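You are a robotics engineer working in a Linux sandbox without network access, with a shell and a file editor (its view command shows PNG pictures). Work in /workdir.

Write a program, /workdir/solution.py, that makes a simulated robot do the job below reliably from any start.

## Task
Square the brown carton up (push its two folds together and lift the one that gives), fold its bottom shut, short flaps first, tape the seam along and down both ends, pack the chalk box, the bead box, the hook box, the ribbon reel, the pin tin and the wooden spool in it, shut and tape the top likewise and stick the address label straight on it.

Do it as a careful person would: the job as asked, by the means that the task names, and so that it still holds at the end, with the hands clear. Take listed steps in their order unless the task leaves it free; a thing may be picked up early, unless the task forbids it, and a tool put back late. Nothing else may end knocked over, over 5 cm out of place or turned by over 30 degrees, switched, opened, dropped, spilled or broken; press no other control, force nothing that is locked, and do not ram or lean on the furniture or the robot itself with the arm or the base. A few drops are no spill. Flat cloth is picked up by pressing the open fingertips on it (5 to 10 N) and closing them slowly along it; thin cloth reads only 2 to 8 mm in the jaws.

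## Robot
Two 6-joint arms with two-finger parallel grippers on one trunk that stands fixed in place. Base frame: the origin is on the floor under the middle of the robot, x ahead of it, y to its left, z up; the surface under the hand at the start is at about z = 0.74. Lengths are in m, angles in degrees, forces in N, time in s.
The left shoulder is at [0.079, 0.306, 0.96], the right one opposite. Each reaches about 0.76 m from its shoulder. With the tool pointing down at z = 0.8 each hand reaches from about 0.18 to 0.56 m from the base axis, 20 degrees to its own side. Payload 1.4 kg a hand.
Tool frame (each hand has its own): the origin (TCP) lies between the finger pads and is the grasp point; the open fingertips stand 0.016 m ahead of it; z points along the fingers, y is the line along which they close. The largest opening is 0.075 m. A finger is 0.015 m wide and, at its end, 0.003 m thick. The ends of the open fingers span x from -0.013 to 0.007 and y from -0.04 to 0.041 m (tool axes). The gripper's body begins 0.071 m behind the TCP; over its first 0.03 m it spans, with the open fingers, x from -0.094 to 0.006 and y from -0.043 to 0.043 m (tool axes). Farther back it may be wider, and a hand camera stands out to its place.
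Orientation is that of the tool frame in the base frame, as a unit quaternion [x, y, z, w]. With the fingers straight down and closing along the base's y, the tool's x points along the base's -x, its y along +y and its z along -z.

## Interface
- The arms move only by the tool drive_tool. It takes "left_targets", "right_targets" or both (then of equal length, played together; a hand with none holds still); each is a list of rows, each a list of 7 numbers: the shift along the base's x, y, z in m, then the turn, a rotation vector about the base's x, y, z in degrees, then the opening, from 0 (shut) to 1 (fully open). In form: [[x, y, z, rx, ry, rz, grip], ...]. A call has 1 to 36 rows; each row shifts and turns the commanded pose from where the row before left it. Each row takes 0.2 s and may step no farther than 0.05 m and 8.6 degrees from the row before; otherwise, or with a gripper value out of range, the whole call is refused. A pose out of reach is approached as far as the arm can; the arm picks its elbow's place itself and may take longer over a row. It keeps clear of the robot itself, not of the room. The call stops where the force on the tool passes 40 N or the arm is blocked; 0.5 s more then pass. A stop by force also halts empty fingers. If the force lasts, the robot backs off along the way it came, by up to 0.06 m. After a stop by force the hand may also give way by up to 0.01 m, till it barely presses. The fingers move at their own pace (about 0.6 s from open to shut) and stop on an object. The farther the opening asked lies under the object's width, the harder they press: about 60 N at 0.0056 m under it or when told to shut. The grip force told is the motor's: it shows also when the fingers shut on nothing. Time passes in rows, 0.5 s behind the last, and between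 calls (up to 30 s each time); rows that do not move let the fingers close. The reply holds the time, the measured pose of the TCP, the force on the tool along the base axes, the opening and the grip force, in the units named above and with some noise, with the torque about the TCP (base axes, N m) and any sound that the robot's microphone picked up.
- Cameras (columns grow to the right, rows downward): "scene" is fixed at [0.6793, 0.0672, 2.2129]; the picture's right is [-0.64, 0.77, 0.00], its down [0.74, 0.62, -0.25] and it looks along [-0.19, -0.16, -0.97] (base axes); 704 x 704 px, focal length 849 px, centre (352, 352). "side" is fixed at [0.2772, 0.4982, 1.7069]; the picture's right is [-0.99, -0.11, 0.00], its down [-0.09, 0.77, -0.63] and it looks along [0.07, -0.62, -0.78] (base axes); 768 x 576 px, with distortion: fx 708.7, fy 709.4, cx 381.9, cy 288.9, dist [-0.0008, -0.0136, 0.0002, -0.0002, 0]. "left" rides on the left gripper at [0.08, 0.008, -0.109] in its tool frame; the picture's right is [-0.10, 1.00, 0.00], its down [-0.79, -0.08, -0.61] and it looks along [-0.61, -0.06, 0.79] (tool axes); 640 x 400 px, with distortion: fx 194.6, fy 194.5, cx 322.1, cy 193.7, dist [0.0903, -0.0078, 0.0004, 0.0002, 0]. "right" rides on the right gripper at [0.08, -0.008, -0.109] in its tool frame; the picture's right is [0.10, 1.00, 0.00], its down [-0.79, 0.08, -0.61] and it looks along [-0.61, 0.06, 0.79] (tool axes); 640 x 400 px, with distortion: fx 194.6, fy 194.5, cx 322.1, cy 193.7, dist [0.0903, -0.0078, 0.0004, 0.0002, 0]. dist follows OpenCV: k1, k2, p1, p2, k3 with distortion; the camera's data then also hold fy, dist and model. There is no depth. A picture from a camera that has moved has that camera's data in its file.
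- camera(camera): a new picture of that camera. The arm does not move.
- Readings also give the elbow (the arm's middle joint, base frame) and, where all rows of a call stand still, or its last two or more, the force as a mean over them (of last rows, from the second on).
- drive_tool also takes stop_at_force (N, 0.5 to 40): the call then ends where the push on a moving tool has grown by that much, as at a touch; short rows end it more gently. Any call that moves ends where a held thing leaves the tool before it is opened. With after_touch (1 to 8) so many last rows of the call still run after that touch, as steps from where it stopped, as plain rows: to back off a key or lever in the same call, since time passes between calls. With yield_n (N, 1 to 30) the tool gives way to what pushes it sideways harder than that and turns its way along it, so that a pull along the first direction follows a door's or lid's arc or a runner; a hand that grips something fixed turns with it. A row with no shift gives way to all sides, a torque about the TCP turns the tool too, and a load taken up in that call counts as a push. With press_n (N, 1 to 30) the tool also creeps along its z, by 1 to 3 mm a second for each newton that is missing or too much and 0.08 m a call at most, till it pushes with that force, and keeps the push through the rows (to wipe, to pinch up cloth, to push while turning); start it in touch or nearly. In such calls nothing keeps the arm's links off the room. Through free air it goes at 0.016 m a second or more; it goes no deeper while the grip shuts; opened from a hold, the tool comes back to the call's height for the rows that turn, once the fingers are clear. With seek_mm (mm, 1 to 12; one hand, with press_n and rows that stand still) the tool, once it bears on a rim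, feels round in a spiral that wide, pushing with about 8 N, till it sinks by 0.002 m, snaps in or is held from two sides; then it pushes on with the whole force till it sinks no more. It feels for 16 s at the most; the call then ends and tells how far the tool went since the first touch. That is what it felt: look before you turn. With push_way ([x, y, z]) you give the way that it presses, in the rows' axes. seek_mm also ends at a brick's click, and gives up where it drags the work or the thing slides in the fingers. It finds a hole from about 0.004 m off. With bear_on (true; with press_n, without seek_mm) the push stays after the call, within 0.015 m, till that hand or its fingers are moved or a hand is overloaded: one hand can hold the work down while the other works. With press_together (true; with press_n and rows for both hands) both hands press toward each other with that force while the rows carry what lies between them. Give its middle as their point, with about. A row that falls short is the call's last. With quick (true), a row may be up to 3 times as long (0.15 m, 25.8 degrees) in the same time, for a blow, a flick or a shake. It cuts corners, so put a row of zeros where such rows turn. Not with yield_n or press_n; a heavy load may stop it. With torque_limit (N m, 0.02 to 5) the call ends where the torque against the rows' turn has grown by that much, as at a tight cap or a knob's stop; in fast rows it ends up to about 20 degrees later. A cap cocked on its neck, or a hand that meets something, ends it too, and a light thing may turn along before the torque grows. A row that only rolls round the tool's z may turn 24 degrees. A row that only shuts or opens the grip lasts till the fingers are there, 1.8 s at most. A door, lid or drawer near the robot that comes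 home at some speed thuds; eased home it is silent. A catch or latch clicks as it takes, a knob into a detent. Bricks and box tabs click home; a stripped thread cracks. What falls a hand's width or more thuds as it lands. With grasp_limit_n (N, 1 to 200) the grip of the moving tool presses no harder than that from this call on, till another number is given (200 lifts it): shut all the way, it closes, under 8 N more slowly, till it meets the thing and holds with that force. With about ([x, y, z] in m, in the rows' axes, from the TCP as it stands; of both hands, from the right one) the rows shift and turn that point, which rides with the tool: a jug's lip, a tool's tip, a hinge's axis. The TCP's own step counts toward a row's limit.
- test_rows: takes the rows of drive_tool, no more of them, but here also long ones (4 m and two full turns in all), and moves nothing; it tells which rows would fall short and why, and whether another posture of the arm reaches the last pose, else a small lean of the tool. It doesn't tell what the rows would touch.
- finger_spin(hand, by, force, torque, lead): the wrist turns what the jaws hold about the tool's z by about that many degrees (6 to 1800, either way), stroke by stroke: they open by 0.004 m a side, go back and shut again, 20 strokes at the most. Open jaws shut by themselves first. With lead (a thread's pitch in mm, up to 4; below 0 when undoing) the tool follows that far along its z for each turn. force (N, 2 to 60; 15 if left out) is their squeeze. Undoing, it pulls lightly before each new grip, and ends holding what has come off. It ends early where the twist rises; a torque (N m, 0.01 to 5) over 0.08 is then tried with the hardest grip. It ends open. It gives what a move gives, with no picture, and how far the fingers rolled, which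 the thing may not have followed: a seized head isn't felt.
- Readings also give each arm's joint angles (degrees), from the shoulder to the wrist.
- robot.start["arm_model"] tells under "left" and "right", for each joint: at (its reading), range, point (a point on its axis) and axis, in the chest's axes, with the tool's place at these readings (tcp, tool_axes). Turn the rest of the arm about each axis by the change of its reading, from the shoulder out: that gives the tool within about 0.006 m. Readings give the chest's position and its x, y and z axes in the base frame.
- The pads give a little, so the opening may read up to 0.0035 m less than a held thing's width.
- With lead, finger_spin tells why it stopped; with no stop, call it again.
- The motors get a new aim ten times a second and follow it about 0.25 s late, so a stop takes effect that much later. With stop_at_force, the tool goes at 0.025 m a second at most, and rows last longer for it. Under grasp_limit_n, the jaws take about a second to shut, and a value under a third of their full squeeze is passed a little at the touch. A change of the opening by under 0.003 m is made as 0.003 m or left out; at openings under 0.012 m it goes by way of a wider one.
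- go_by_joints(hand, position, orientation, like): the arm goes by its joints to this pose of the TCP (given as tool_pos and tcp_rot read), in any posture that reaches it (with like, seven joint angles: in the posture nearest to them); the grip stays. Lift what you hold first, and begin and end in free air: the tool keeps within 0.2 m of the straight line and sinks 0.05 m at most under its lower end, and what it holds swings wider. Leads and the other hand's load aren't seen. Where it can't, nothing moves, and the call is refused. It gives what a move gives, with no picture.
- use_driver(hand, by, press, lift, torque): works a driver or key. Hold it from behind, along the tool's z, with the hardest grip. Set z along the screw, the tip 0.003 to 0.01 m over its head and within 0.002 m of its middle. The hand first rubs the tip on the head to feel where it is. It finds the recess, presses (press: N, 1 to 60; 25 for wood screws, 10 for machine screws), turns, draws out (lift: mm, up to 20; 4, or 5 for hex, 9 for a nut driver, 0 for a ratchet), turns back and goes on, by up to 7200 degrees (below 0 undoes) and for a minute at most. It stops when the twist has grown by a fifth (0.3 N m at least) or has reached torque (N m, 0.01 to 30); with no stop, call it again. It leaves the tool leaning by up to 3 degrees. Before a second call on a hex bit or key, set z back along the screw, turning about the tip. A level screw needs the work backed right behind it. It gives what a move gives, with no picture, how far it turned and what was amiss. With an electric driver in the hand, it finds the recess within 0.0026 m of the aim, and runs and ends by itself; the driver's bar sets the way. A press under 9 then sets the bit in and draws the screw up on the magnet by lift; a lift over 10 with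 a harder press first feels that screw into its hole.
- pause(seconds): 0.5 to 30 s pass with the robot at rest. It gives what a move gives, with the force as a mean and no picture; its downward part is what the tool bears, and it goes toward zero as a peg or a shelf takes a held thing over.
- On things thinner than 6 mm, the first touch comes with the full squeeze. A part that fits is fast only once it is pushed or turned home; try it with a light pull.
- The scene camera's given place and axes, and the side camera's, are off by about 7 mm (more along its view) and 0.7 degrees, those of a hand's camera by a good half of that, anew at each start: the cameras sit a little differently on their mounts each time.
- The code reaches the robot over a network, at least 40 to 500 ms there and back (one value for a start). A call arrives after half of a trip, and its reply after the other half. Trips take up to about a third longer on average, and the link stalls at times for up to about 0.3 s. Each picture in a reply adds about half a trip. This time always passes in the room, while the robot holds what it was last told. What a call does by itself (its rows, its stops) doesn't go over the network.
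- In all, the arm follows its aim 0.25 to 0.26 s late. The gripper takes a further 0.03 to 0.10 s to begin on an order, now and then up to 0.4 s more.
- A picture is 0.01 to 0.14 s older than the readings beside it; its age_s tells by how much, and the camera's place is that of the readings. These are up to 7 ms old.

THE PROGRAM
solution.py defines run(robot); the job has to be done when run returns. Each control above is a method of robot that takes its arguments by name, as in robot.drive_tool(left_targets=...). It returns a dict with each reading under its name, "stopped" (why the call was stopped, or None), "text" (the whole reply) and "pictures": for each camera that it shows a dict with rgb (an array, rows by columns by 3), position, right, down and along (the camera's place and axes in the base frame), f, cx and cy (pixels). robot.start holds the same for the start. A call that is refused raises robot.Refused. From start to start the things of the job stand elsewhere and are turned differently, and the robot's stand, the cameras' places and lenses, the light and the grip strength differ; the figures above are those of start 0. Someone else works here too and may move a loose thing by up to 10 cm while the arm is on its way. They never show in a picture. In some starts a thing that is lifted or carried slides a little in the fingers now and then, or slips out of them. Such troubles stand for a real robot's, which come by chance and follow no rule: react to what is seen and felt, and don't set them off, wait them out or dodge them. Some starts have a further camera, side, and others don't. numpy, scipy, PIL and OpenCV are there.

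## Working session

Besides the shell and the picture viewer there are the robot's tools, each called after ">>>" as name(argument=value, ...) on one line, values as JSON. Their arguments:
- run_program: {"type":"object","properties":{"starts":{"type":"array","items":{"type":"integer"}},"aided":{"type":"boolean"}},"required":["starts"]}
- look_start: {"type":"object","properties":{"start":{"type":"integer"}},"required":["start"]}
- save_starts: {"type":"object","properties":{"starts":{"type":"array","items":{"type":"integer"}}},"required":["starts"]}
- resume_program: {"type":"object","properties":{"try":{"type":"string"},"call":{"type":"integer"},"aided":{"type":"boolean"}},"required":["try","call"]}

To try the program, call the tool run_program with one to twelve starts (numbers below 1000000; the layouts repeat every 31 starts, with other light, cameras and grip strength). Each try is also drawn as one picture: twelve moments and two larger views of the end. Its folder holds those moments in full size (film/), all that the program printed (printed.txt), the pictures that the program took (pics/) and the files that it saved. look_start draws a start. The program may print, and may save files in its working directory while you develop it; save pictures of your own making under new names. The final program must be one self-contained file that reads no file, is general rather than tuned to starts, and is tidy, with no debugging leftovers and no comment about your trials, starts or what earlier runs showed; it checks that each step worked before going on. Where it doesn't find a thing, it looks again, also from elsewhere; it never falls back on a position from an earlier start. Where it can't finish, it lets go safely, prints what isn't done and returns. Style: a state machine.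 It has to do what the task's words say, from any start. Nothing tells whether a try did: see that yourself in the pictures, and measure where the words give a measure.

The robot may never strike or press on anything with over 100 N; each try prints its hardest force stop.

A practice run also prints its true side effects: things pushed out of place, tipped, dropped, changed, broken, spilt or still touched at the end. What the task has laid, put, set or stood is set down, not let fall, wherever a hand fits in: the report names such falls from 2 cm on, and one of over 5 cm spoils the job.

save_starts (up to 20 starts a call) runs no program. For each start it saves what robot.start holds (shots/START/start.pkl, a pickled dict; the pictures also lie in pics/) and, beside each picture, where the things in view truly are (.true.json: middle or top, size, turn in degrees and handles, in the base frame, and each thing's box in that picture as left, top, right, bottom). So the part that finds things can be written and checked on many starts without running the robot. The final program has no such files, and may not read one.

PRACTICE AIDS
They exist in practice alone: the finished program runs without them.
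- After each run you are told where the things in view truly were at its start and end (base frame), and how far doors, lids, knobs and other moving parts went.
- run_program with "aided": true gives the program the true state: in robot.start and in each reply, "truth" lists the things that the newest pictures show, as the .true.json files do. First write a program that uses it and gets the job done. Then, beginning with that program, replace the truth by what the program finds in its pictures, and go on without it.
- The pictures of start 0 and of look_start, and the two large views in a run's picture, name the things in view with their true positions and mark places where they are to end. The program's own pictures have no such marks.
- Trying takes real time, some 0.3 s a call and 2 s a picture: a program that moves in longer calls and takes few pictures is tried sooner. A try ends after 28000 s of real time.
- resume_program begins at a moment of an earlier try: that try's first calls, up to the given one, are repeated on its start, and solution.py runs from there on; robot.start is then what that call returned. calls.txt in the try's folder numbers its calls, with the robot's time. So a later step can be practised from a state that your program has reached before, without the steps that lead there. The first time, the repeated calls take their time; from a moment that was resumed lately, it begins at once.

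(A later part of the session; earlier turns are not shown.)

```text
truly, at the start (base frame, m): brown carton middle [0.388, -0.175, 0.742], turned -74.0 degrees; chalk box middle [0.297, -0.015, 0.752], turned -29.0 degrees; brown carton inside top [0.346, -0.188, 0.818], turned -74.0 degrees; bead box middle [0.551, 0.206, 0.757], turned 179.0 degrees; hook box middle [0.462, 0.036, 0.75], turned -81.0 degrees; ribbon reel middle [0.457, 0.123, 0.754], turned -24.0 degrees; pin tin middle [0.344, 0.075, 0.753], turned -123.0 degrees; wooden spool middle [0.573, -0.02, 0.76], turned -58.0 degrees; address label middle [0.577, 0.097, 0.815], turned -84.0 degrees; cone holder middle [0.242, 0.417, 0.757], turned -84.0 degrees; brown carton left bottom flap middle [0.297, -0.166, 0.748], turned to 0.0 degrees (shut 90.0, open 0.0); cone holder middle [0.249, 0.358, 0.757], turned -84.0 degrees; brown carton front bottom flap middle [0.303, -0.2, 0.742], turned to 0.0 degrees (shut 90.0, open 0.0); thread guide bar middle [0.325, 0.467, 0.746], turned -84.0 degrees; brown carton left wall middle [0.378, -0.142, 0.748], turned to 2.0 degrees (shut 90.0, open 0.0); felt pad middle [0.234, 0.493, 0.744], turned -84.0 degrees
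truly, at the end (base frame, m): brown carton middle [0.428, -0.279, 0.866], turned -51.0 degrees; chalk box middle [0.297, -0.015, 0.752], turned -29.0 degrees; brown carton inside top [0.488, -0.231, 0.911], turned -51.0 degrees; bead box middle [0.551, 0.206, 0.757], turned 179.0 degrees; hook box middle [0.462, 0.036, 0.75], turned -81.0 degrees; ribbon reel middle [0.457, 0.123, 0.754], turned -24.0 degrees; pin tin middle [0.344, 0.075, 0.753], turned -123.0 degrees; wooden spool middle [0.573, -0.02, 0.76], turned -58.0 degrees; address label middle [0.577, 0.097, 0.815], turned -84.0 degrees; brown carton front bottom flap middle [0.452, -0.26, 0.94], turned to 52.8 degrees (shut 90.0, open 0.0); brown carton left bottom flap middle [0.443, -0.177, 0.913], turned to 90.4 degrees (shut 90.0, open 0.0); spool rod middle [0.354, 0.254, 0.794], turned -84.0 degrees; cone holder middle [0.242, 0.417, 0.757], turned -84.0 degrees; cone holder middle [0.249, 0.358, 0.757], turned -84.0 degrees; thread guide bar middle [0.325, 0.467, 0.746], turned -84.0 degrees; spool rod middle [0.396, 0.258, 0.794], turned -84.0 degrees
truly, parts that move: brown carton left bottom flap turns from 90 (shut) to 0 (open) degrees: 0 at the start, -1.1 to 162.6 on the way, 90.4 at the end; brown carton front bottom flap turns from 90 (shut) to 0 (open) degrees: 0 at the start, -3 to 90.3 on the way, 52.8 at the end; brown carton left wall turns from 90 (shut) to 0 (open) degrees: 2 at the start, 2 to 90.8 on the way, 87.4 at the end; brown carton left top flap turns from 90 (shut) to 0 (open) degrees: 0 at the start, 0 to 0 on the way, -0 at the end; brown carton back bottom flap turns from 90 (shut) to 0 (open) degrees: 0 at the start, -1.5 to 87.6 on the way, 51.2 at the end; brown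 carton front top flap turns from 90 (shut) to 0 (open) degrees: 0 at the start, 0 to 0.8 on the way, 0.6 at the end; brown carton back wall turns from 90 (shut) to 0 (open) degrees: 178 at the start, 89.2 to 178 on the way, 92.6 at the end; brown carton back top flap turns from 90 (shut) to 0 (open) degrees: 0 at the start, 0 to 1.4 on the way, 1.4 at the end
@277 tape: stopped in row 8 (right hand): the held thing left the tool; the commanded pose is now the measured
@281 tape: left hand out of reach, approached as far as the arm can: row 2 (row 2: the arm can't take that pos
@311 take_gun: there is no room to take the tape gun
@319 take_gun: there is no room to take the tape gun
@329 take_gun: there is no room to take the tape gun
@339 take_gun: there is no room to take the tape gun
@343 Not done: shutting and taping the bottom, packing the chalk box, packing the bead box, packing the hook b
END call 346 t712 cpu55 mem227 [0.428, -

start 85: the program ran to its end; ended at 1423 s after 920 calls; force stops 1, the hardest at 40 N; side effects: none; picture: runs/108_start85/film.png
truly, at the start (base frame, m): brown carton middle [0.438, -0.199, 0.742], turned -82.0 degrees; chalk box middle [0.273, -0.028, 0.752], turned -43.0 degrees; brown carton inside top [0.394, -0.206, 0.818], turned -82.0 degrees; bead box middle [0.57, -0.027, 0.757], turned 166.0 degrees; hook box middle [0.414, 0.108, 0.75], turned 7.0 degrees; ribbon reel middle [0.327, 0.162, 0.754], turned 151.0 degrees; pin tin middle [0.356, -0.003, 0.753], turned 164.0 degrees; wooden spool middle [0.502, 0.126, 0.76], turned 105.0 degrees; address label middle [0.579, 0.086, 0.815], turned -91.0 degrees; brown carton left bottom flap middle [0.349, -0.177, 0.748], turned to 0.0 degrees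 (shut 90.0, open 0.0); brown carton front bottom flap middle [0.351, -0.212, 0.742], turned to 0.0 degrees (shut 90.0, open 0.0); brown carton left wall middle [0.433, -0.164, 0.748], turned to 2.0 degrees (shut 90.0, open 0.0); spool rod middle [0.391, 0.258, 0.794], turned -93.0 degrees; brown carton back bottom flap middle [0.373, -0.36, 0.751], turned to 0.0 degrees (shut 90.0, open 0.0); brown carton back wall middle [0.46, -0.347, 0.751], turned to 178.0 degrees (shut 90.0, open 0.0); brown carton left top flap middle [0.517, -0.152, 0.748], turned to 0.0 degrees (shut 90.0, open 0.0)
truly, at the end (base frame, m): brown carton middle [0.529, -0.172, 0.792], turned -52.0 degrees; chalk box middle [0.535, -0.244, 0.759], turned 123.0 degrees; brown carton inside top [0.468, -0.219, 0.748], turned -52.0 degrees; bead box middle [0.503, -0.196, 0.76], turned -57.0 degrees; hook box middle [0.466, -0.15, 0.757], turned -48.0 degrees; ribbon reel middle [0.42, -0.19, 0.761], turned 143.0 degrees; pin tin middle [0.486, -0.279, 0.76], turned 155.0 degrees; wooden spool middle [0.453, -0.239, 0.764], turned -146.0 degrees; address label middle [0.446, -0.242, 0.845], turned -142.0 degrees; cone holder middle [0.307, 0.438, 0.757], turned -93.0 degrees; cone holder middle [0.304, 0.378, 0.757], turned -93.0 degrees; cone holder middle [0.301, 0.318, 0.757], turned -93.0 degrees; spool rod middle [0.391, 0.258, 0.794], turned -93.0 degrees; felt pad middle [0.311, 0.513, 0.744], turned -93.0 degrees; thread guide bar middle [0.397, 0.473, 0.746], turned -93.0 degrees; spool rod middle [0.433, 0.256, 0.794], turned -93.0 degrees
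truly, parts that move: brown carton left bottom flap turns from 90 (shut) to 0 (open) degrees: 0 at the start, -1.7 to 164.9 on the way, 89.7 at the end; brown carton front bottom flap turns from 90 (shut) to 0 (open) degrees: 0 at the start, -5.1 to 90.3 on the way, 90 at the end; brown carton left wall turns from 90 (shut) to 0 (open) degrees: 2 at the start, 2 to 89.6 on the way, 88.3 at the end; brown carton back bottom flap turns from 90 (shut) to 0 (open) degrees: 0 at the start, -6.8 to 90.3 on the way, 90 at the end; brown carton back wall turns from 90 (shut) to 0 (open) degrees: 178 at the start, 89 to 178 on the way, 91.7 at the end; brown carton left top flap turns from 90 (shut) to 0 (open) degrees: 0 at the start, -0.8 to 146.6 on the way, 90 at the end; brown carton front top flap turns from 90 (shut) to 0 (open) degrees: 0 at the start, -0.6 to 90.3 on the way, 90.2 at the end; brown carton back top flap turns from 90 (shut) to 0 (open) degrees: 0 at the start, -0.4 to 90.3 on the way, 90.3 at the end
@412 fetch: stopped in row 1 (right hand): the force on the tool passed its limit at 40 N (the readings are fr
@917 Done.
END call 920 t1422 cpu74 mem265 [0.529,

start 86: the program ran to its end; ended at 1481 s after 923 calls; force stops 0; side effects: none; picture: runs/108_start86/film.png
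truly, at the start (base frame, m): brown carton middle [0.54, -0.071, 0.742], turned -108.0 degrees; chalk box middle [0.473, 0.191, 0.752], turned -30.0 degrees; brown carton inside top [0.498, -0.057, 0.818], turned -108.0 degrees; bead box middle [0.384, 0.11, 0.757], turned 6.0 degrees; hook box middle [0.597, 0.138, 0.75], turned 56.0 degrees; ribbon reel middle [0.361, 0.212, 0.754], turned 114.0 degrees; pin tin middle [0.365, -0.018, 0.753], turned 108.0 degrees; wooden spool middle [0.614, 0.24, 0.76], turned -125.0 degrees; address label middle [0.707, 0.122, 0.815], turned -127.0 degrees; brown carton back bottom flap middle [0.409, -0.185, 0.751], turned to 0.0 degrees (shut 90.0, open 0.0); brown carton right bottom flap middle [0.402, -0.22, 0.744], turned to -0.0 degrees (shut 90.0, open 0.0); spool rod middle [0.476, 0.32, 0.794], turned -94.0 degrees; cone holder middle [0.383, 0.321, 0.757], turned -94.0 degrees; spool rod middle [0.518, 0.317, 0.794], turned -94.0 degrees; brown carton front bottom flap middle [0.456, -0.043, 0.742], turned to 0.0 degrees (shut 90.0, open 0.0); brown carton back wall middle [0.493, -0.213, 0.751], turned to 178.0 degrees (shut 90.0, open 0.0)
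truly, at the end (base frame, m): brown carton middle [0.545, -0.137, 0.792], turned -52.0 degrees; chalk box middle [0.553, -0.211, 0.759], turned -61.0 degrees; brown carton inside top [0.485, -0.185, 0.748], turned -52.0 degrees; bead box middle [0.515, -0.156, 0.76], turned -55.0 degrees; hook box middle [0.474, -0.11, 0.757], turned 135.0 degrees; ribbon reel middle [0.438, -0.156, 0.761], turned -112.0 degrees; pin tin middle [0.498, -0.24, 0.76], turned 118.0 degrees; wooden spool middle [0.465, -0.198, 0.764], turned -53.0 degrees; address label middle [0.465, -0.212, 0.845], turned -142.0 degrees; cone holder middle [0.387, 0.381, 0.757], turned -94.0 degrees; cone holder middle [0.39, 0.441, 0.757], turned -94.0 degrees; cone holder middle [0.383, 0.321, 0.757], turned -94.0 degrees; spool rod middle [0.476, 0.32, 0.794], turned -94.0 degrees; cone holder middle [0.394, 0.501, 0.757], turned -94.0 degrees; spool rod middle [0.518, 0.317, 0.794], turned -94.0 degrees; brown carton back top flap middle [0.457, -0.212, 0.843], turned to 90.2 degrees (shut 90.0, open 0.0)
truly, parts that move: brown carton back bottom flap turns from 90 (shut) to 0 (open) degrees: 0 at the start, -1.5 to 90.3 on the way, 90 at the end; brown carton right bottom flap turns from 90 (shut) to 0 (open) degrees: -0 at the start, -0 to 162.6 on the way, 89.7 at the end; brown carton front bottom flap turns from 90 (shut) to 0 (open) degrees: 0 at the start, -4.1 to 90.3 on the way, 90 at the end; brown carton back wall turns from 90 (shut) to 0 (open) degrees: 178 at the start, 89.7 to 178 on the way, 91.9 at the end; brown carton left bottom flap turns from 90 (shut) to 0 (open) degrees: 0 at the start, -0.9 to 163 on the way, 89.7 at the end; brown carton left wall turns from 90 (shut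) to 0 (open) degrees: 2 at the start, 2 to 90.3 on the way, 88.1 at the end; brown carton left top flap turns from 90 (shut) to 0 (open) degrees: 0 at the start, 0 to 146.5 on the way, 89.9 at the end; brown carton front top flap turns from 90 (shut) to 0 (open) degrees: 0 at the start, -3.8 to 90.3 on the way, 90.2 at the end
@258 take_gun: stopped in row 7 (right hand): the held thing left the tool; the commanded pose is now the meas
@920 Done.
END call 923 t1480 cpu70 mem294 [0.545,

start 88: the program ran to its end; ended at 1402 s after 875 calls; force stops 0; side effects: none; picture: runs/108_start88/film.png
truly, at the start (base frame, m): brown carton middle [0.514, -0.123, 0.742], turned -71.0 degrees; chalk box middle [0.561, 0.165, 0.752], turned -84.0 degrees; brown carton inside top [0.472, -0.137, 0.818], turned -71.0 degrees; bead box middle [0.672, 0.031, 0.757], turned 155.0 degrees; hook box middle [0.406, 0.134, 0.75], turned -99.0 degrees; ribbon reel middle [0.476, 0.052, 0.754], turned 141.0 degrees; pin tin middle [0.384, 0.023, 0.753], turned -94.0 degrees; wooden spool middle [0.425, 0.269, 0.76], turned -8.0 degrees; address label middle [0.646, 0.175, 0.815], turned -88.0 degrees; brown carton left bottom flap middle [0.422, -0.117, 0.748], turned to 0.0 degrees (shut 90.0, open 0.0); brown carton front bottom flap middle [0.43, -0.151, 0.742], turned to 0.0 degrees (shut 90.0, open 0.0); brown carton back bottom flap middle [0.478, -0.293, 0.751], turned to 0.0 degrees (shut 90.0, open 0.0); brown carton left wall middle [0.503, -0.089, 0.748], turned to 2.0 degrees (shut 90.0, open 0.0); cone holder middle [0.398, 0.32, 0.757], turned -92.0 degrees; brown carton back wall middle [0.562, -0.265, 0.751], turned to 178.0 degrees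 (shut 90.0, open 0.0); spool rod middle [0.491, 0.322, 0.794], turned -92.0 degrees
truly, at the end (base frame, m): brown carton middle [0.639, -0.074, 0.792], turned -27.0 degrees; chalk box middle [0.676, -0.136, 0.759], turned 146.0 degrees; brown carton inside top [0.604, -0.143, 0.748], turned -27.0 degrees; bead box middle [0.623, -0.106, 0.76], turned 150.0 degrees; hook box middle [0.564, -0.081, 0.757], turned 154.0 degrees; ribbon reel middle [0.542, -0.133, 0.761], turned -77.0 degrees; pin tin middle [0.64, -0.188, 0.76], turned -72.0 degrees; wooden spool middle [0.594, -0.164, 0.764], turned 128.0 degrees; address label middle [0.646, 0.175, 0.815], turned -88.0 degrees; cone holder middle [0.403, 0.44, 0.757], turned -92.0 degrees; cone holder middle [0.4, 0.38, 0.757], turned -92.0 degrees; cone holder middle [0.405, 0.5, 0.757], turned -92.0 degrees; spool rod middle [0.491, 0.322, 0.794], turned -92.0 degrees; cone holder middle [0.398, 0.32, 0.757], turned -92.0 degrees; spool rod middle [0.533, 0.32, 0.794], turned -92.0 degrees; felt pad middle [0.408, 0.576, 0.744], turned -92.0 degrees
truly, parts that move: brown carton left bottom flap turns from 90 (shut) to 0 (open) degrees: 0 at the start, 0 to 162.4 on the way, 89.7 at the end; brown carton front bottom flap turns from 90 (shut) to 0 (open) degrees: 0 at the start, -5.1 to 90.3 on the way, 90 at the end; brown carton back bottom flap turns from 90 (shut) to 0 (open) degrees: 0 at the start, -1.8 to 90.3 on the way, 90 at the end; brown carton left wall turns from 90 (shut) to 0 (open) degrees: 2 at the start, 2 to 90.4 on the way, 88.9 at the end; brown carton back wall turns from 90 (shut) to 0 (open) degrees: 178 at the start, 89.6 to 178 on the way, 91.1 at the end; brown carton left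 top flap turns from 90 (shut) to 0 (open) degrees: 0 at the start, 0 to 146.6 on the way, 90 at the end; brown carton front top flap turns from 90 (shut) to 0 (open) degrees: 0 at the start, -1.5 to 90.3 on the way, 90.3 at the end; brown carton right bottom flap turns from 90 (shut) to 0 (open) degrees: -0 at the start, -0 to 164.3 on the way, 89.7 at the end
@791 tape: the tape does not run along the whole seam and down both ends
@808 take_gun: there is no room to shift the carton
@818 take_gun: there is no room to shift the carton
@828 take_gun: there is no room to shift the carton
@838 take_gun: there is no room to shift the carton
@848 take_gun: there is no room to shift the carton
@858 take_gun: there is no room to shift the carton
@868 take_gun: there is no room to shift the carton
@872 Not done: shutting and taping the top, sticking the label on, tidying up.
END call 875 t1402 cpu69 mem242 [0.639,

start 89: the program ran to its end; ended at 485 s after 302 calls; force stops 0; side effects: none; picture: runs/108_start89/film.png
truly, at the start (base frame, m): brown carton middle [0.375, -0.284, 0.742], turned -80.0 degrees; chalk box middle [0.374, -0.006, 0.752], turned -87.0 degrees; brown carton inside top [0.331, -0.292, 0.818], turned -80.0 degrees; bead box middle [0.617, -0.08, 0.757], turned 79.0 degrees; hook box middle [0.275, -0.058, 0.75], turned -86.0 degrees; ribbon reel middle [0.357, 0.083, 0.754], turned 62.0 degrees; pin tin middle [0.604, 0.063, 0.753], turned 79.0 degrees; wooden spool middle [0.474, 0.105, 0.76], turned -60.0 degrees; address label middle [0.486, -0.062, 0.815], turned -85.0 degrees; cone holder middle [0.293, 0.362, 0.757], turned -92.0 degrees; cone holder middle [0.291, 0.302, 0.757], turned -92.0 degrees; felt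 pad middle [0.296, 0.438, 0.744], turned -92.0 degrees; thread guide bar middle [0.382, 0.399, 0.746], turned -92.0 degrees; cone holder middle [0.289, 0.242, 0.757], turned -92.0 degrees; felt pad middle [0.299, 0.521, 0.744], turned -92.0 degrees; spool rod middle [0.38, 0.183, 0.794], turned -92.0 degrees
truly, at the end (base frame, m): brown carton middle [0.286, -0.267, 0.866], turned -64.0 degrees; chalk box middle [0.374, -0.006, 0.752], turned -87.0 degrees; brown carton inside top [0.355, -0.234, 0.911], turned -64.0 degrees; bead box middle [0.29, 0.038, 0.757], turned -121.0 degrees; hook box middle [0.275, -0.058, 0.75], turned -86.0 degrees; ribbon reel middle [0.357, 0.083, 0.754], turned 62.0 degrees; pin tin middle [0.604, 0.063, 0.753], turned 79.0 degrees; wooden spool middle [0.474, 0.105, 0.76], turned -60.0 degrees; address label middle [0.486, -0.062, 0.815], turned -85.0 degrees; brown carton front bottom flap middle [0.285, -0.268, 0.955], turned to -1.4 degrees (shut 90.0, open 0.0); brown carton back bottom flap middle [0.428, -0.206, 0.955], turned to -1.4 degrees (shut 90.0, open 0.0); brown carton right bottom flap middle [0.39, -0.303, 0.914], turned to 89.1 degrees (shut 90.0, open 0.0); brown carton left bottom flap middle [0.323, -0.171, 0.911], turned to 92.9 degrees (shut 90.0, open 0.0); cone holder middle [0.293, 0.362, 0.757], turned -92.0 degrees; felt pad middle [0.296, 0.438, 0.744], turned -92.0 degrees; thread guide bar middle [0.382, 0.399, 0.746], turned -92.0 degrees
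truly, parts that move: brown carton left bottom flap turns from 90 (shut) to 0 (open) degrees: 0 at the start, -0.4 to 165.6 on the way, 92.9 at the end; brown carton left wall turns from 90 (shut) to 0 (open) degrees: 2 at the start, 2 to 90.4 on the way, 87.4 at the end; brown carton front bottom flap turns from 90 (shut) to 0 (open) degrees: 0 at the start, -5.4 to 0 on the way, -1.4 at the end; brown carton left top flap turns from 90 (shut) to 0 (open) degrees: 0 at the start, 0 to 0 on the way, 0 at the end; brown carton front top flap turns from 90 (shut) to 0 (open) degrees: 0 at the start, 0 to 0.9 on the way, 0.3 at the end; brown carton back bottom flap turns from 90 (shut) to 0 (open) degrees: 0 at the start, -7.2 to 9.6 on the way, -1.4 at the end; brown carton back wall turns from 90 (shut) to 0 (open) degrees: 178 at the start, 88.5 to 178 on the way, 92.6 at the end; brown carton back top flap turns from 90 (shut) to 0 (open) degrees: 0 at the start, 0 to 0 on the way, 0 at the end
@229 fold_long: there is no room to bend a flap
@240 fold_long: there is no room to bend a flap
@251 fold_long: there is no room to bend a flap
@262 fold_long: there is no room to bend a flap
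@273 fold_long: there is no room to bend a flap
@284 fold_long: there is no room to bend a flap
@295 fold_long: there is no room to bend a flap
@299 Not done: shutting and taping the bottom, packing the chalk box, packing the bead box, packing the hook b
END call 302 t485 cpu40 mem228 [0.286, -

start 90: the program ran to its end; ended at 1558 s after 941 calls; force stops 0; side effects: none; picture: runs/108_start90/film.png
truly, at the start (base frame, m): brown carton middle [0.476, -0.207, 0.742], turned -66.0 degrees; chalk box middle [0.339, 0.045, 0.752], turned 93.0 degrees; brown carton inside top [0.435, -0.225, 0.818], turned -66.0 degrees; bead box middle [0.415, -0.009, 0.757], turned -103.0 degrees; hook box middle [0.484, 0.094, 0.75], turned 86.0 degrees; ribbon reel middle [0.412, 0.152, 0.754], turned -164.0 degrees; pin tin middle [0.562, 0.046, 0.753], turned 38.0 degrees; wooden spool middle [0.664, -0.184, 0.76], turned 0.0 degrees; address label middle [0.676, 0.03, 0.815], turned -79.0 degrees; brown carton left bottom flap middle [0.384, -0.209, 0.748], turned to 0.0 degrees (shut 90.0, open 0.0); brown carton front bottom flap middle [0.395, -0.243, 0.742], turned to 0.0 degrees (shut 90.0, open 0.0); cone holder middle [0.401, 0.426, 0.757], turned -96.0 degrees; cone holder middle [0.395, 0.367, 0.757], turned -96.0 degrees; cone holder middle [0.389, 0.307, 0.757], turned -96.0 degrees; felt pad middle [0.408, 0.502, 0.744], turned -96.0 degrees; brown carton back bottom flap middle [0.455, -0.38, 0.751], turned to 0.0 degrees (shut 90.0, open 0.0)
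truly, at the end (base frame, m): brown carton middle [0.551, -0.171, 0.792], turned -52.0 degrees; chalk box middle [0.555, -0.242, 0.759], turned 123.0 degrees; brown carton inside top [0.49, -0.219, 0.748], turned -52.0 degrees; bead box middle [0.521, -0.188, 0.76], turned -55.0 degrees; hook box middle [0.478, -0.144, 0.757], turned 133.0 degrees; ribbon reel middle [0.444, -0.192, 0.761], turned -70.0 degrees; pin tin middle [0.504, -0.272, 0.76], turned -11.0 degrees; wooden spool middle [0.476, -0.234, 0.764], turned -124.0 degrees; address label middle [0.471, -0.245, 0.845], turned -143.0 degrees; cone holder middle [0.401, 0.426, 0.757], turned -96.0 degrees; cone holder middle [0.395, 0.367, 0.757], turned -96.0 degrees; cone holder middle [0.389, 0.307, 0.757], turned -96.0 degrees; felt pad middle [0.408, 0.502, 0.744], turned -96.0 degrees; cone holder middle [0.382, 0.247, 0.757], turned -96.0 degrees; spool rod middle [0.476, 0.243, 0.794], turned -96.0 degrees; brown carton back top flap middle [0.463, -0.246, 0.843], turned to 90.2 degrees (shut 90.0, open 0.0)
truly, parts that move: brown carton left bottom flap turns from 90 (shut) to 0 (open) degrees: 0 at the start, -1 to 163.7 on the way, 89.7 at the end; brown carton front bottom flap turns from 90 (shut) to 0 (open) degrees: 0 at the start, -3.6 to 90.3 on the way, 90 at the end; brown carton back bottom flap turns from 90 (shut) to 0 (open) degrees: 0 at the start, -7 to 90.3 on the way, 90 at the end; brown carton left wall turns from 90 (shut) to 0 (open) degrees: 2 at the start, 2 to 89.7 on the way, 88.2 at the end; brown carton left top flap turns from 90 (shut) to 0 (open) degrees: 0 at the start, -1.8 to 146.5 on the way, 89.9 at the end; brown carton front top flap turns from 90 (shut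) to 0 (open) degrees: 0 at the start, -1.5 to 90.3 on the way, 90.2 at the end; brown carton back wall turns from 90 (shut) to 0 (open) degrees: 178 at the start, 90.3 to 178 on the way, 91.8 at the end; brown carton right bottom flap turns from 90 (shut) to 0 (open) degrees: -0 at the start, -0.8 to 164.9 on the way, 89.7 at the end
@434 fetch: stopped in row 9 (left hand): the held thing left the tool; the commanded pose is now the measured
@455 fetch: stopped in row 8 (right hand): the held thing left the tool; the commanded pose is now the measure
@938 Done.
END call 941 t1557 cpu73 mem225 [0.551,

start 91: the program ran to its end; ended at 1326 s after 756 calls; force stops 0; side effects: none; picture: runs/108_start91/film.png
truly, at the start (base frame, m): brown carton middle [0.469, -0.207, 0.742], turned -95.0 degrees; chalk box middle [0.336, 0.025, 0.752], turned 10.0 degrees; brown carton inside top [0.424, -0.203, 0.818], turned -95.0 degrees; bead box middle [0.465, 0.08, 0.757], turned -15.0 degrees; hook box middle [0.527, -0.059, 0.75], turned 70.0 degrees; ribbon reel middle [0.38, 0.096, 0.754], turned -91.0 degrees; pin tin middle [0.33, -0.055, 0.753], turned 93.0 degrees; wooden spool middle [0.49, 0.141, 0.76], turned 5.0 degrees; address label middle [0.668, 0.028, 0.815], turned -95.0 degrees; cone holder middle [0.399, 0.406, 0.757], turned -95.0 degrees; cone holder middle [0.394, 0.346, 0.757], turned -95.0 degrees; felt pad middle [0.405, 0.481, 0.744], turned -95.0 degrees; cone holder middle [0.389, 0.286, 0.757], turned -95.0 degrees; brown carton front bottom flap middle [0.38, -0.2, 0.742], turned to 0.0 degrees (shut 90.0, open 0.0); brown carton left bottom flap middle [0.387, -0.165, 0.748], turned to 0.0 degrees (shut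 90.0, open 0.0); brown carton back bottom flap middle [0.368, -0.349, 0.751], turned to 0.0 degrees (shut 90.0, open 0.0)
truly, at the end (base frame, m): brown carton middle [0.524, -0.19, 0.792], turned -76.0 degrees; chalk box middle [0.448, 0.078, 0.752], turned -18.0 degrees; brown carton inside top [0.449, -0.208, 0.748], turned -76.0 degrees; bead box middle [0.485, -0.2, 0.788], turned -73.0 degrees; hook box middle [0.366, 0.015, 0.75], turned -20.0 degrees; ribbon reel middle [0.477, -0.193, 0.757], turned -152.0 degrees; pin tin middle [0.33, -0.055, 0.753], turned 93.0 degrees; wooden spool middle [0.49, 0.141, 0.76], turned 5.0 degrees; address label middle [0.668, 0.028, 0.815], turned -95.0 degrees; brown carton back top flap middle [0.375, -0.232, 0.881], turned to -1.5 degrees (shut 90.0, open 0.0); cone holder middle [0.399, 0.406, 0.757], turned -95.0 degrees; cone holder middle [0.394, 0.346, 0.757], turned -95.0 degrees; felt pad middle [0.405, 0.481, 0.744], turned -95.0 degrees; cone holder middle [0.389, 0.286, 0.757], turned -95.0 degrees; brown carton right top flap middle [0.476, -0.32, 0.877], turned to 0.0 degrees (shut 90.0, open 0.0); thread guide bar middle [0.49, 0.439, 0.746], turned -95.0 degrees
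truly, parts that move: brown carton front bottom flap turns from 90 (shut) to 0 (open) degrees: 0 at the start, -2 to 90.3 on the way, 90 at the end; brown carton left bottom flap turns from 90 (shut) to 0 (open) degrees: 0 at the start, -2 to 166.8 on the way, 89.8 at the end; brown carton back bottom flap turns from 90 (shut) to 0 (open) degrees: 0 at the start, -1.5 to 90.3 on the way, 90.1 at the end; brown carton left wall turns from 90 (shut) to 0 (open) degrees: 2 at the start, 2 to 92.4 on the way, 87.4 at the end; brown carton left top flap turns from 90 (shut) to 0 (open) degrees: 0 at the start, -1.5 to 0 on the way, -1.5 at the end; brown carton back wall turns from 90 (shut) to 0 (open) degrees: 178 at the start, 87.6 to 178 on the way, 92.6 at the end; brown carton front top flap turns from 90 (shut) to 0 (open) degrees: 0 at the start, -1.2 to 2.8 on the way, -1.2 at the end; brown carton back top flap turns from 90 (shut) to 0 (open) degrees: 0 at the start, -1.5 to 0.6 on the way, -1.5 at the end
@460 stow: the hand does not get into the carton
@506 stow: the hand does not get into the carton
@597 stow: the hand does not get into the carton
@643 stow: the hand does not get into the carton
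@694 stow: the hand does not get into the carton
@744 stow: the hand does not get into the carton
@753 Not done: packing the hook box, packing the ribbon reel, packing the pin tin, packing the wooden spool, s
END call 756 t1325 cpu58 mem218 [0.524,

start 92: the program ran to its end; ended at 1518 s after 919 calls; force stops 0; side effects: none; picture: runs/108_start92/film.png
truly, at the start (base frame, m): brown carton middle [0.396, 0.016, 0.742], turned -75.0 degrees; chalk box middle [0.246, 0.202, 0.752], turned -35.0 degrees; brown carton inside top [0.353, 0.005, 0.818], turned -75.0 degrees; bead box middle [0.58, 0.085, 0.757], turned -12.0 degrees; hook box middle [0.347, 0.19, 0.75], turned -86.0 degrees; ribbon reel middle [0.233, 0.282, 0.754], turned -96.0 degrees; pin tin middle [0.199, 0.035, 0.753], turned 58.0 degrees; wooden spool middle [0.342, 0.312, 0.76], turned -119.0 degrees; address label middle [0.534, 0.233, 0.815], turned -78.0 degrees; brown carton left bottom flap middle [0.305, 0.028, 0.748], turned to 0.0 degrees (shut 90.0, open 0.0); brown carton front bottom flap middle [0.311, -0.007, 0.742], turned to 0.0 degrees (shut 90.0, open 0.0); spool rod middle [0.337, 0.39, 0.794], turned -86.0 degrees; spool rod middle [0.379, 0.393, 0.794], turned -86.0 degrees; brown carton left wall middle [0.387, 0.05, 0.748], turned to 2.0 degrees (shut 90.0, open 0.0); cone holder middle [0.244, 0.379, 0.757], turned -86.0 degrees; spool rod middle [0.42, 0.396, 0.794], turned -86.0 degrees
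truly, at the end (base frame, m): brown carton middle [0.573, -0.17, 0.792], turned -51.0 degrees; chalk box middle [0.581, -0.242, 0.759], turned 120.0 degrees; brown carton inside top [0.513, -0.218, 0.748], turned -51.0 degrees; bead box middle [0.544, -0.191, 0.76], turned -57.0 degrees; hook box middle [0.501, -0.139, 0.757], turned -37.0 degrees; ribbon reel middle [0.466, -0.19, 0.761], turned -164.0 degrees; pin tin middle [0.527, -0.272, 0.76], turned 27.0 degrees; wooden spool middle [0.494, -0.232, 0.764], turned -8.0 degrees; address label middle [0.495, -0.237, 0.845], turned -142.0 degrees; spool rod middle [0.337, 0.39, 0.794], turned -86.0 degrees; spool rod middle [0.379, 0.393, 0.794], turned -86.0 degrees; spool rod middle [0.42, 0.396, 0.794], turned -86.0 degrees; thread mast middle [0.518, 0.402, 0.85], turned -86.0 degrees; spool rod middle [0.462, 0.398, 0.794], turned -86.0 degrees; cone holder middle [0.24, 0.439, 0.757], turned -86.0 degrees; cone holder middle [0.244, 0.379, 0.757], turned -86.0 degrees
truly, parts that move: brown carton left bottom flap turns from 90 (shut) to 0 (open) degrees: 0 at the start, -0.9 to 165.3 on the way, 89.7 at the end; brown carton front bottom flap turns from 90 (shut) to 0 (open) degrees: 0 at the start, -4.5 to 90.3 on the way, 90 at the end; brown carton left wall turns from 90 (shut) to 0 (open) degrees: 2 at the start, 2 to 92.4 on the way, 88.3 at the end; brown carton back bottom flap turns from 90 (shut) to 0 (open) degrees: 0 at the start, -2 to 90.3 on the way, 90 at the end; brown carton left top flap turns from 90 (shut) to 0 (open) degrees: 0 at the start, 0 to 146.5 on the way, 90 at the end; brown carton front top flap turns from 90 (shut) to 0 (open) degrees: 0 at the start, -2.7 to 90.3 on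 the way, 90.2 at the end; brown carton back wall turns from 90 (shut) to 0 (open) degrees: 178 at the start, 87.6 to 178 on the way, 91.7 at the end; brown carton back top flap turns from 90 (shut) to 0 (open) degrees: 0 at the start, -0.7 to 90.3 on the way, 90.3 at the end
@417 fetch: stopped in row 8 (right hand): the held thing left the tool; the commanded pose is now the measure
@916 Done.
END call 919 t1517 cpu80 mem296 [0.573,
```

```bash
cd /workdir && cp -r src bak/src108 && cat src/job.py && cat tools/tr.sh
```

```text
from job5 import *


# ---------------------------------------------------------------- the state machine

TRIES = 7


class Job(Labeller):
    """Each state does one step, checks it and returns the next state. After trouble it is entered anew."""

    def __init__(self, robot):
        super().__init__(robot)
        self.troubles = (Trouble, robot.Refused)
        self.gun_home = self.way_in = None
        self.guesses, self.seams = [], 0
        self.labelled = False

    def survey(self):
        self.carton, self.room = None, Room()
        self.park()
        scene = self.eyes.look('scene')
        flat = self.find('flat carton', [scene])
        scene.spread = vec(0, 0, 0.015, 0, 0, 0) + 1e-6
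        fit = Fit(lying_flat(flat.place, flat.yaw), loose(0.012, 3), [scene])
        self.carton, self.eyes.scene_move = fit.shape, fit.moves[0] @ self.eyes.scene_move
        self.eyes.place(scene)
        for name in ('rod block', 'sheet'):
            self.note(name, [scene])
            self.room.anchor()
        views = self.true_up(scene)
        for name in ('rod block', 'tape gun', 'sheet', 'label', *ITEMS):
            self.note(name, views[:1])
            self.room.anchor()
        self.gun_home = self.room.seen['tape gun']
        return self.clear_bench

    def clear_bench(self):
        """Puts aside the items that lie where the carton will be worked on, or behind that place."""
        C = upright(*PACKING_SPOTS[0], True)
        for name in ITEMS:
            seen, blocks = self.room.seen[name], self.around(name)
            if distances(seen.place[None], [WORK_ZONE])[0] < 0:
                margin, take = plan_take(seen, blocks)
                blocks += C.blocks() + [WORK_ZONE]
                further, put = plan_put(seen.kind, take, plan_packing(C, name, {}, blocks)[1], self.room, blocks)
                if min(margin, further) > 0:
                    self.lift_item(name, take)
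                    self.put_item(*put)
        return self.make_room

    def make_room(self):
        self.park()
        self.review()
        C, blocks = self.locate(loose(0.01, 3, 3), ()), self.room.blocks()
        margin = min(squaring_margins(C, self.room, blocks))
        if margin < 6:
            better, goal = squaring_place(C, self.room, blocks)
            TRACE('slide', margin, better, goal.middle - C.middle, goal.yaw - C.yaw)
            gun = self.room.seen['tape gun']
            if min(better, plan_slide(C, goal, blocks)[0]) < 6 and gun_gap(gun, C.blocks()) < 50:
                further, aside = gun_aside(gun, C, self.room, self.around('tape gun'))
                if further > 8:
                    self.move_gun(aside)
                    return self.make_room
            if better > margin + 3:
                self.slide_flat(goal)
                self.locate(loose(0.01, 4))
        return self.square

    def square(self):
        self.guesses = [self.carton.but(skew=a) for a in (2, 25, 50, 78)]
        self.open_up()
        if self.locate(loose(0.006, 2, 8, 3, 3)).skew < 55:
            raise Trouble('the carton has folded up again')
        return self.stand

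    def spot(self, spots, margins, what, sealed=False):
        goal = required(best_place(spots, sealed or self.carton.sealed, margins, self.room, self.room.blocks()), what)
        TRACE('goal', goal.middle, goal.yaw)
        return goal

    def stand(self):
        """Brings the carton, open end up and squared, to a place where it can be worked on."""
        C = self.carton
        self.review()
        spots, margins = (PACKING_SPOTS, packing_margins) if C.sealed else (FOLDING_SPOTS, short_flap_margins)
        lying, askew = C.w[2] < 0.5, not C.sealed and abs(C.skew - 90) > 5.5 and min(C.flaps[k] for k in 'LR') < 14
        if not (lying or askew or min(margins(C, self.room.blocks())) < 1):
            return self.fetch if C.sealed else self.fold_short

        def all_margins(goal, blocks):
            yield plan_raising(C, before_shearing(goal), blocks)[0] + 5
            yield from margins(goal, blocks)

        if self.packed:
            self.bend('F', -1, self.spot(spots, margins, 'shift the carton'))
        elif (plan := best_place(spots, C.sealed, all_margins, self.room, self.room.blocks()))[0] < 0.5 and lying:
            self.carry(required(lying_place(C, self.spot(spots, margins, 'work'), self.room, self.room.blocks()), 'shift the carton'))
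        else:
            self.guesses = [C, required(plan, 'stand the carton up')]
            self.raise_up(self.guesses[1])
        self.locate(loose(0.008, 3, 4, 3, 4))
        return self.stand

    def fold_short(self):
        for k in 'NF':
            if self.carton.flaps[k] > 3.5 and min(self.carton.flaps[s] for s in 'LR') < 12:
                self.bend(k, -10)
                self.locate(loose(0.008, 3, 3, 2, 5))
        for k in 'RL':
            if self.carton.flaps[k] < 14:
                self.bend(k, BEND[k])
                if self.locate(loose(0.008, 3, 3, 8, 2)).flaps[k] < 14:
                    raise Trouble('a short flap has not bent')
        if min(self.carton.flaps[k] for k in 'LR') < 58:
            self.press_short_flaps()
            self.locate(loose(0.008, 3, 3, 8, 2))
        return self.crease_short

    def crease_short(self):
        for k in 'RLRLRL':
            if self.carton.flaps[k] < 86:
                self.squeeze(k)
                if min(self.carton.flaps[s] for s in 'LR') >= 86:
                    self.locate(loose(0.008, 3, 2, 6, 2))
        if min(self.carton.flaps[k] for k in 'LR') < 85:
            raise Trouble('the short flaps do not stay down')
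        return self.fold_long

    def fold_long(self):
        self.review()
        goal = self.spot(SEALING_SPOTS, sealing_margins, 'tape the seam')
        for k in 'NF':
            if self.carton.flaps[k] < 28:
                self.bend(k, BEND[k], goal)
                if self.locate(loose(0.01, 4, 1.5, 3, 8)).flaps[k] < 28:
                    raise Trouble('a long flap has not bent')
        return self.take_gun

    def take_gun(self):
        """Takes the gun for work, after placing the carton and the gun for that if need be."""
        seen = self.room.seen['tape gun']
        if min(taping_margins(self.carton, self.room.blocks('tape gun'))) < 1:
            self.carry(self.spot(SEALING_SPOTS, taping_margins, 'tape the seam'))
            self.locate(loose(0.008, 3, 1, 2, 4))
        elif min(gun_margins(seen, WORK_HOLD, self.around('tape gun'))) < 1:
            self.move_gun(required(gun_rest(self.gun_home, self.room, self.around('tape gun')), 'turn the tape gun round'))
        else:
            self.lift_gun(WORK_HOLD)
            return self.tape
        return self.take_gun

    def tape(self):
        self.guesses = [self.carton, self.carton.but(**SHUT)]
        self.tape_seam()
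        return self.check_tape

    def check_tape(self):
        self.guesses = [self.carton.but(**SHUT), self.carton.but(N=43, F=43)]
        self.rest_gun()
        if min(self.locate(loose(0.008, 3, 1, 0, 6), HANDS, (), self.guesses).flaps.values()) < 80:
            return self.take_gun
        self.seams += 1
        near_home = gap(self.room.seen['tape gun'].T, self.gun_home.T)[0] < 0.2
        return self.turn_round if near_home and self.seams < 2 else self.return_gun

    def rest_gun(self):
        if self.hold is not None:
            margin, rest = gun_rest(self.gun_home, self.room, self.around())
            self.lay_gun(rest if min(margin, *gun_margins(rest, self.hold, self.around())) > 1 else self.gun_place)

    def turn_round(self):
        self.review()
        end = self.spot(PACKING_SPOTS, packing_margins, 'pack the carton', True)
        self.carry(self.spot(SWINGING_SPOTS, lambda C, blocks: swinging_margins(C, blocks, self.carton, end), 'turn the carton over'))
        self.locate(loose(0.008, 3, 1))
        return self.lay_on_side

    def lay_on_side(self):
        self.guesses = [self.carton, turned_over(self.carton)]
        self.swing_over()
        if not self.locate(loose(0.015, 4, 1.5, 1, 2), HANDS, (), self.guesses).sealed:
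            raise Trouble('the carton has not swung over')
        return self.stand

    def fetch(self):
        """Takes the next item as it has to go into the carton, or first puts it where it can be taken so."""
        waiting = [name for name in ITEMS if name not in self.packed]
        if not waiting:
            self.locate(loose(0.008, 3, 1, 2, 2))
            return self.fold_short
        relays = []
        for name in waiting:
            seen, blocks = self.room.seen[name], self.around(name)
            flat = alike(seen.kind, name)
            if flat:
                self.way_in, wanted = plan_packing(self.carton, name, self.packed | {'bumps': self.bumps}, blocks)
            else:
                wanted = functools.partial(plan_tipping, blocks=blocks)
            margin, take = wanted(seen)
            if margin > 4:
                if flat:
                    self.lift_item(name, take)
                    return self.stow
                further, put = plan_put(name, tipped_flat(name, take), None, self.room, blocks)
            else:
                margin, take = plan_take(seen, blocks)
                further, put = plan_put(seen.kind, take, wanted, self.room, blocks)
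            relays.append((min(margin + 3, further), (name, take, put)))
            if relays[-1][0] > 2.5:
                break
        name, take, put = required(max(relays, key=lambda r: r[0]), 'take an item')
        self.lift_item(name, take)
        self.put_item(*put)
        return self.fetch

    def stow(self):
        if self.held:
            self.set_inside(self.way_in)
        return self.fetch

    def return_gun(self):
        self.park()
        self.note('tape gun')
        d, a = gap(*[lying_gun(seen) @ frame(GUN_MIDDLE) for seen in (self.room.seen['tape gun'], self.gun_home)])
        if d < 0.02 and a < 12:
            return self.turn_round if self.seams < 2 else self.stick_label
        self.move_gun(self.gun_home)
        return self.return_gun

    def stick_label(self):
        if not self.labelled:
            if self.label is None:
                self.peel()
            self.lay_label()
        return self.smooth_label

    def smooth_label(self):
        self.locate(loose(0.006, 2))
        askew = self.dab_label()
        self.park()
        print('Done.' if abs(askew) < 5 else 'Not done: the label is %.0f degrees askew.' % abs(askew))

    def free_hands(self):
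        """Lets go of the carton, notes what has left the fingers, takes both hands into the open and empties them."""
        arms = self.arms
        if self.labelled:
            self.label, arms.load['left'], arms.opening['left'] = None, NO_LOAD, max(arms.opening['left'], 0.012)
        for hand in HANDS:
            pinching = not len(arms.load[hand]) and arms.width(hand) > arms.opening[hand] + 0.0008
            arms.play({hand: [arms.pose(hand)] * 4}, {hand: min(OPEN, arms.width(hand) + 0.025)} if pinching else None)
        if self.hold is not None and arms.width('right') < 0.012:
            self.lose('tape gun', 'right')
        if self.held and not self.still_held():
            self.lose(self.held[0], self.held[2][0])
        for hand in HANDS:
            arms.withdraw(hand, self.around())
        if self.held:
            self.put_back()
        self.rest_gun()
        self.park([h for h in HANDS if not len(arms.load[h])])

    def lose(self, name, hand):
        """Notes that a thing has left a hand. Till it is seen again, it is taken to lie under it."""
        self.hold = self.held = None
        self.arms.weight[hand], self.arms.load[hand] = (0.0, TIP), NO_LOAD
        self.room.seen[name] = Sighting(name, vec(*self.arms.tip(hand)[:2], TABLE + STENCILS[name].height), self.gun_home.yaw, 0.0)
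        self.fallen.add(name)

    def regroup(self, state):
        """Finds out how things stand after trouble, and returns the state to go on with."""
        self.free_hands()
        if state == self.survey:
            return state
        guesses = [C for C in dict.fromkeys((self.carton, *self.guesses)) if max(abs(C.w[2]), abs(C.f[2])) > 0.9999]
        C = self.locate(loose(0.012, 4, 1.5 if self.seams else 8, 8, 8), [h for h in HANDS if not len(self.arms.load[h])], (), guesses)
        for name in [name for name, seen in self.room.seen.items() if not seen.score]:
            (self.seek if name in ITEMS else self.note)(name)
        self.review()
        if C.w[2] < 0.5 and state != self.clear_bench:
            return self.stand if C.skew > 55 else self.make_room
        if state in (self.fold_short, self.crease_short, self.fetch) and max(C.flaps[k] for k in 'NF') < 10:
            return self.stand
        return self.take_gun if state == self.tape else state

    def give_up(self):
        for step in (self.free_hands, self.park):
            try:
                step()
            except self.troubles as trouble:
                print('While letting go:', trouble)
        steps = [('shutting and taping the bottom', self.seams > 0), *[('packing the ' + name, name in self.packed) for name in ITEMS],
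                 ('shutting and taping the top', self.seams > 1), ('sticking the label on', self.labelled), ('tidying up', False)]
        print('Not done:', ', '.join(step for step, done in steps if not done) + '.')

    def run(self, state):
        """Goes from state to state. Gives up where one is entered too often without the job getting on."""
        entries, upset = collections.Counter(), False
        while state:
            stage = (state.__name__, self.seams, len(self.packed))
            entries[stage] += 1
            if entries[stage] > TRIES * (1 + (state == self.fetch)):
                return self.give_up()
            try:
                if upset:
                    state, upset = self.regroup(state), False
                CHECKPOINT(self, state)
                self.guesses = [self.carton]
                state = state()
            except self.troubles as trouble:
                print('Trouble in %s: %s' % (state.__name__, trouble))
                BLAME()
                upset = True


def run(robot):
    job = Job(robot)
    job.run(job.survey)
#!/bin/bash
# tr.sh RUN_start from to : trace and log between two calls
python3 - "$@" <<'X'
import sys,re,glob
d=glob.glob('/workdir/runs/%s_start%s'%tuple(sys.argv[1].split('/')))[0]; a,b=int(sys.argv[2]),int(sys.argv[3]); rows=[]; n=0; mode=(sys.argv[4:]or['tl'])[0]
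if 't' in mode:
  for i,l in enumerate(open(d+'/trace.txt')):
    m=re.search(r'(?:@|call )(\d+)',l)
    if m: n=int(m[1])
    if a<=n<=b: rows.append((n+0.5,i,l.rstrip()[:170]))
if 'l' in mode:
  for l in open(d+'/log.txt'):
    n=int(l.split()[0])
    if a<=n<=b: rows.append((n,0,re.sub(r' t\d+','',l.rstrip(),count=1).replace(', ',' ').replace('the force on the tool changed by as much as was asked','FORCE').split('; the comm')[0][:190]))
for r in sorted(rows): print(r[2])
X
```

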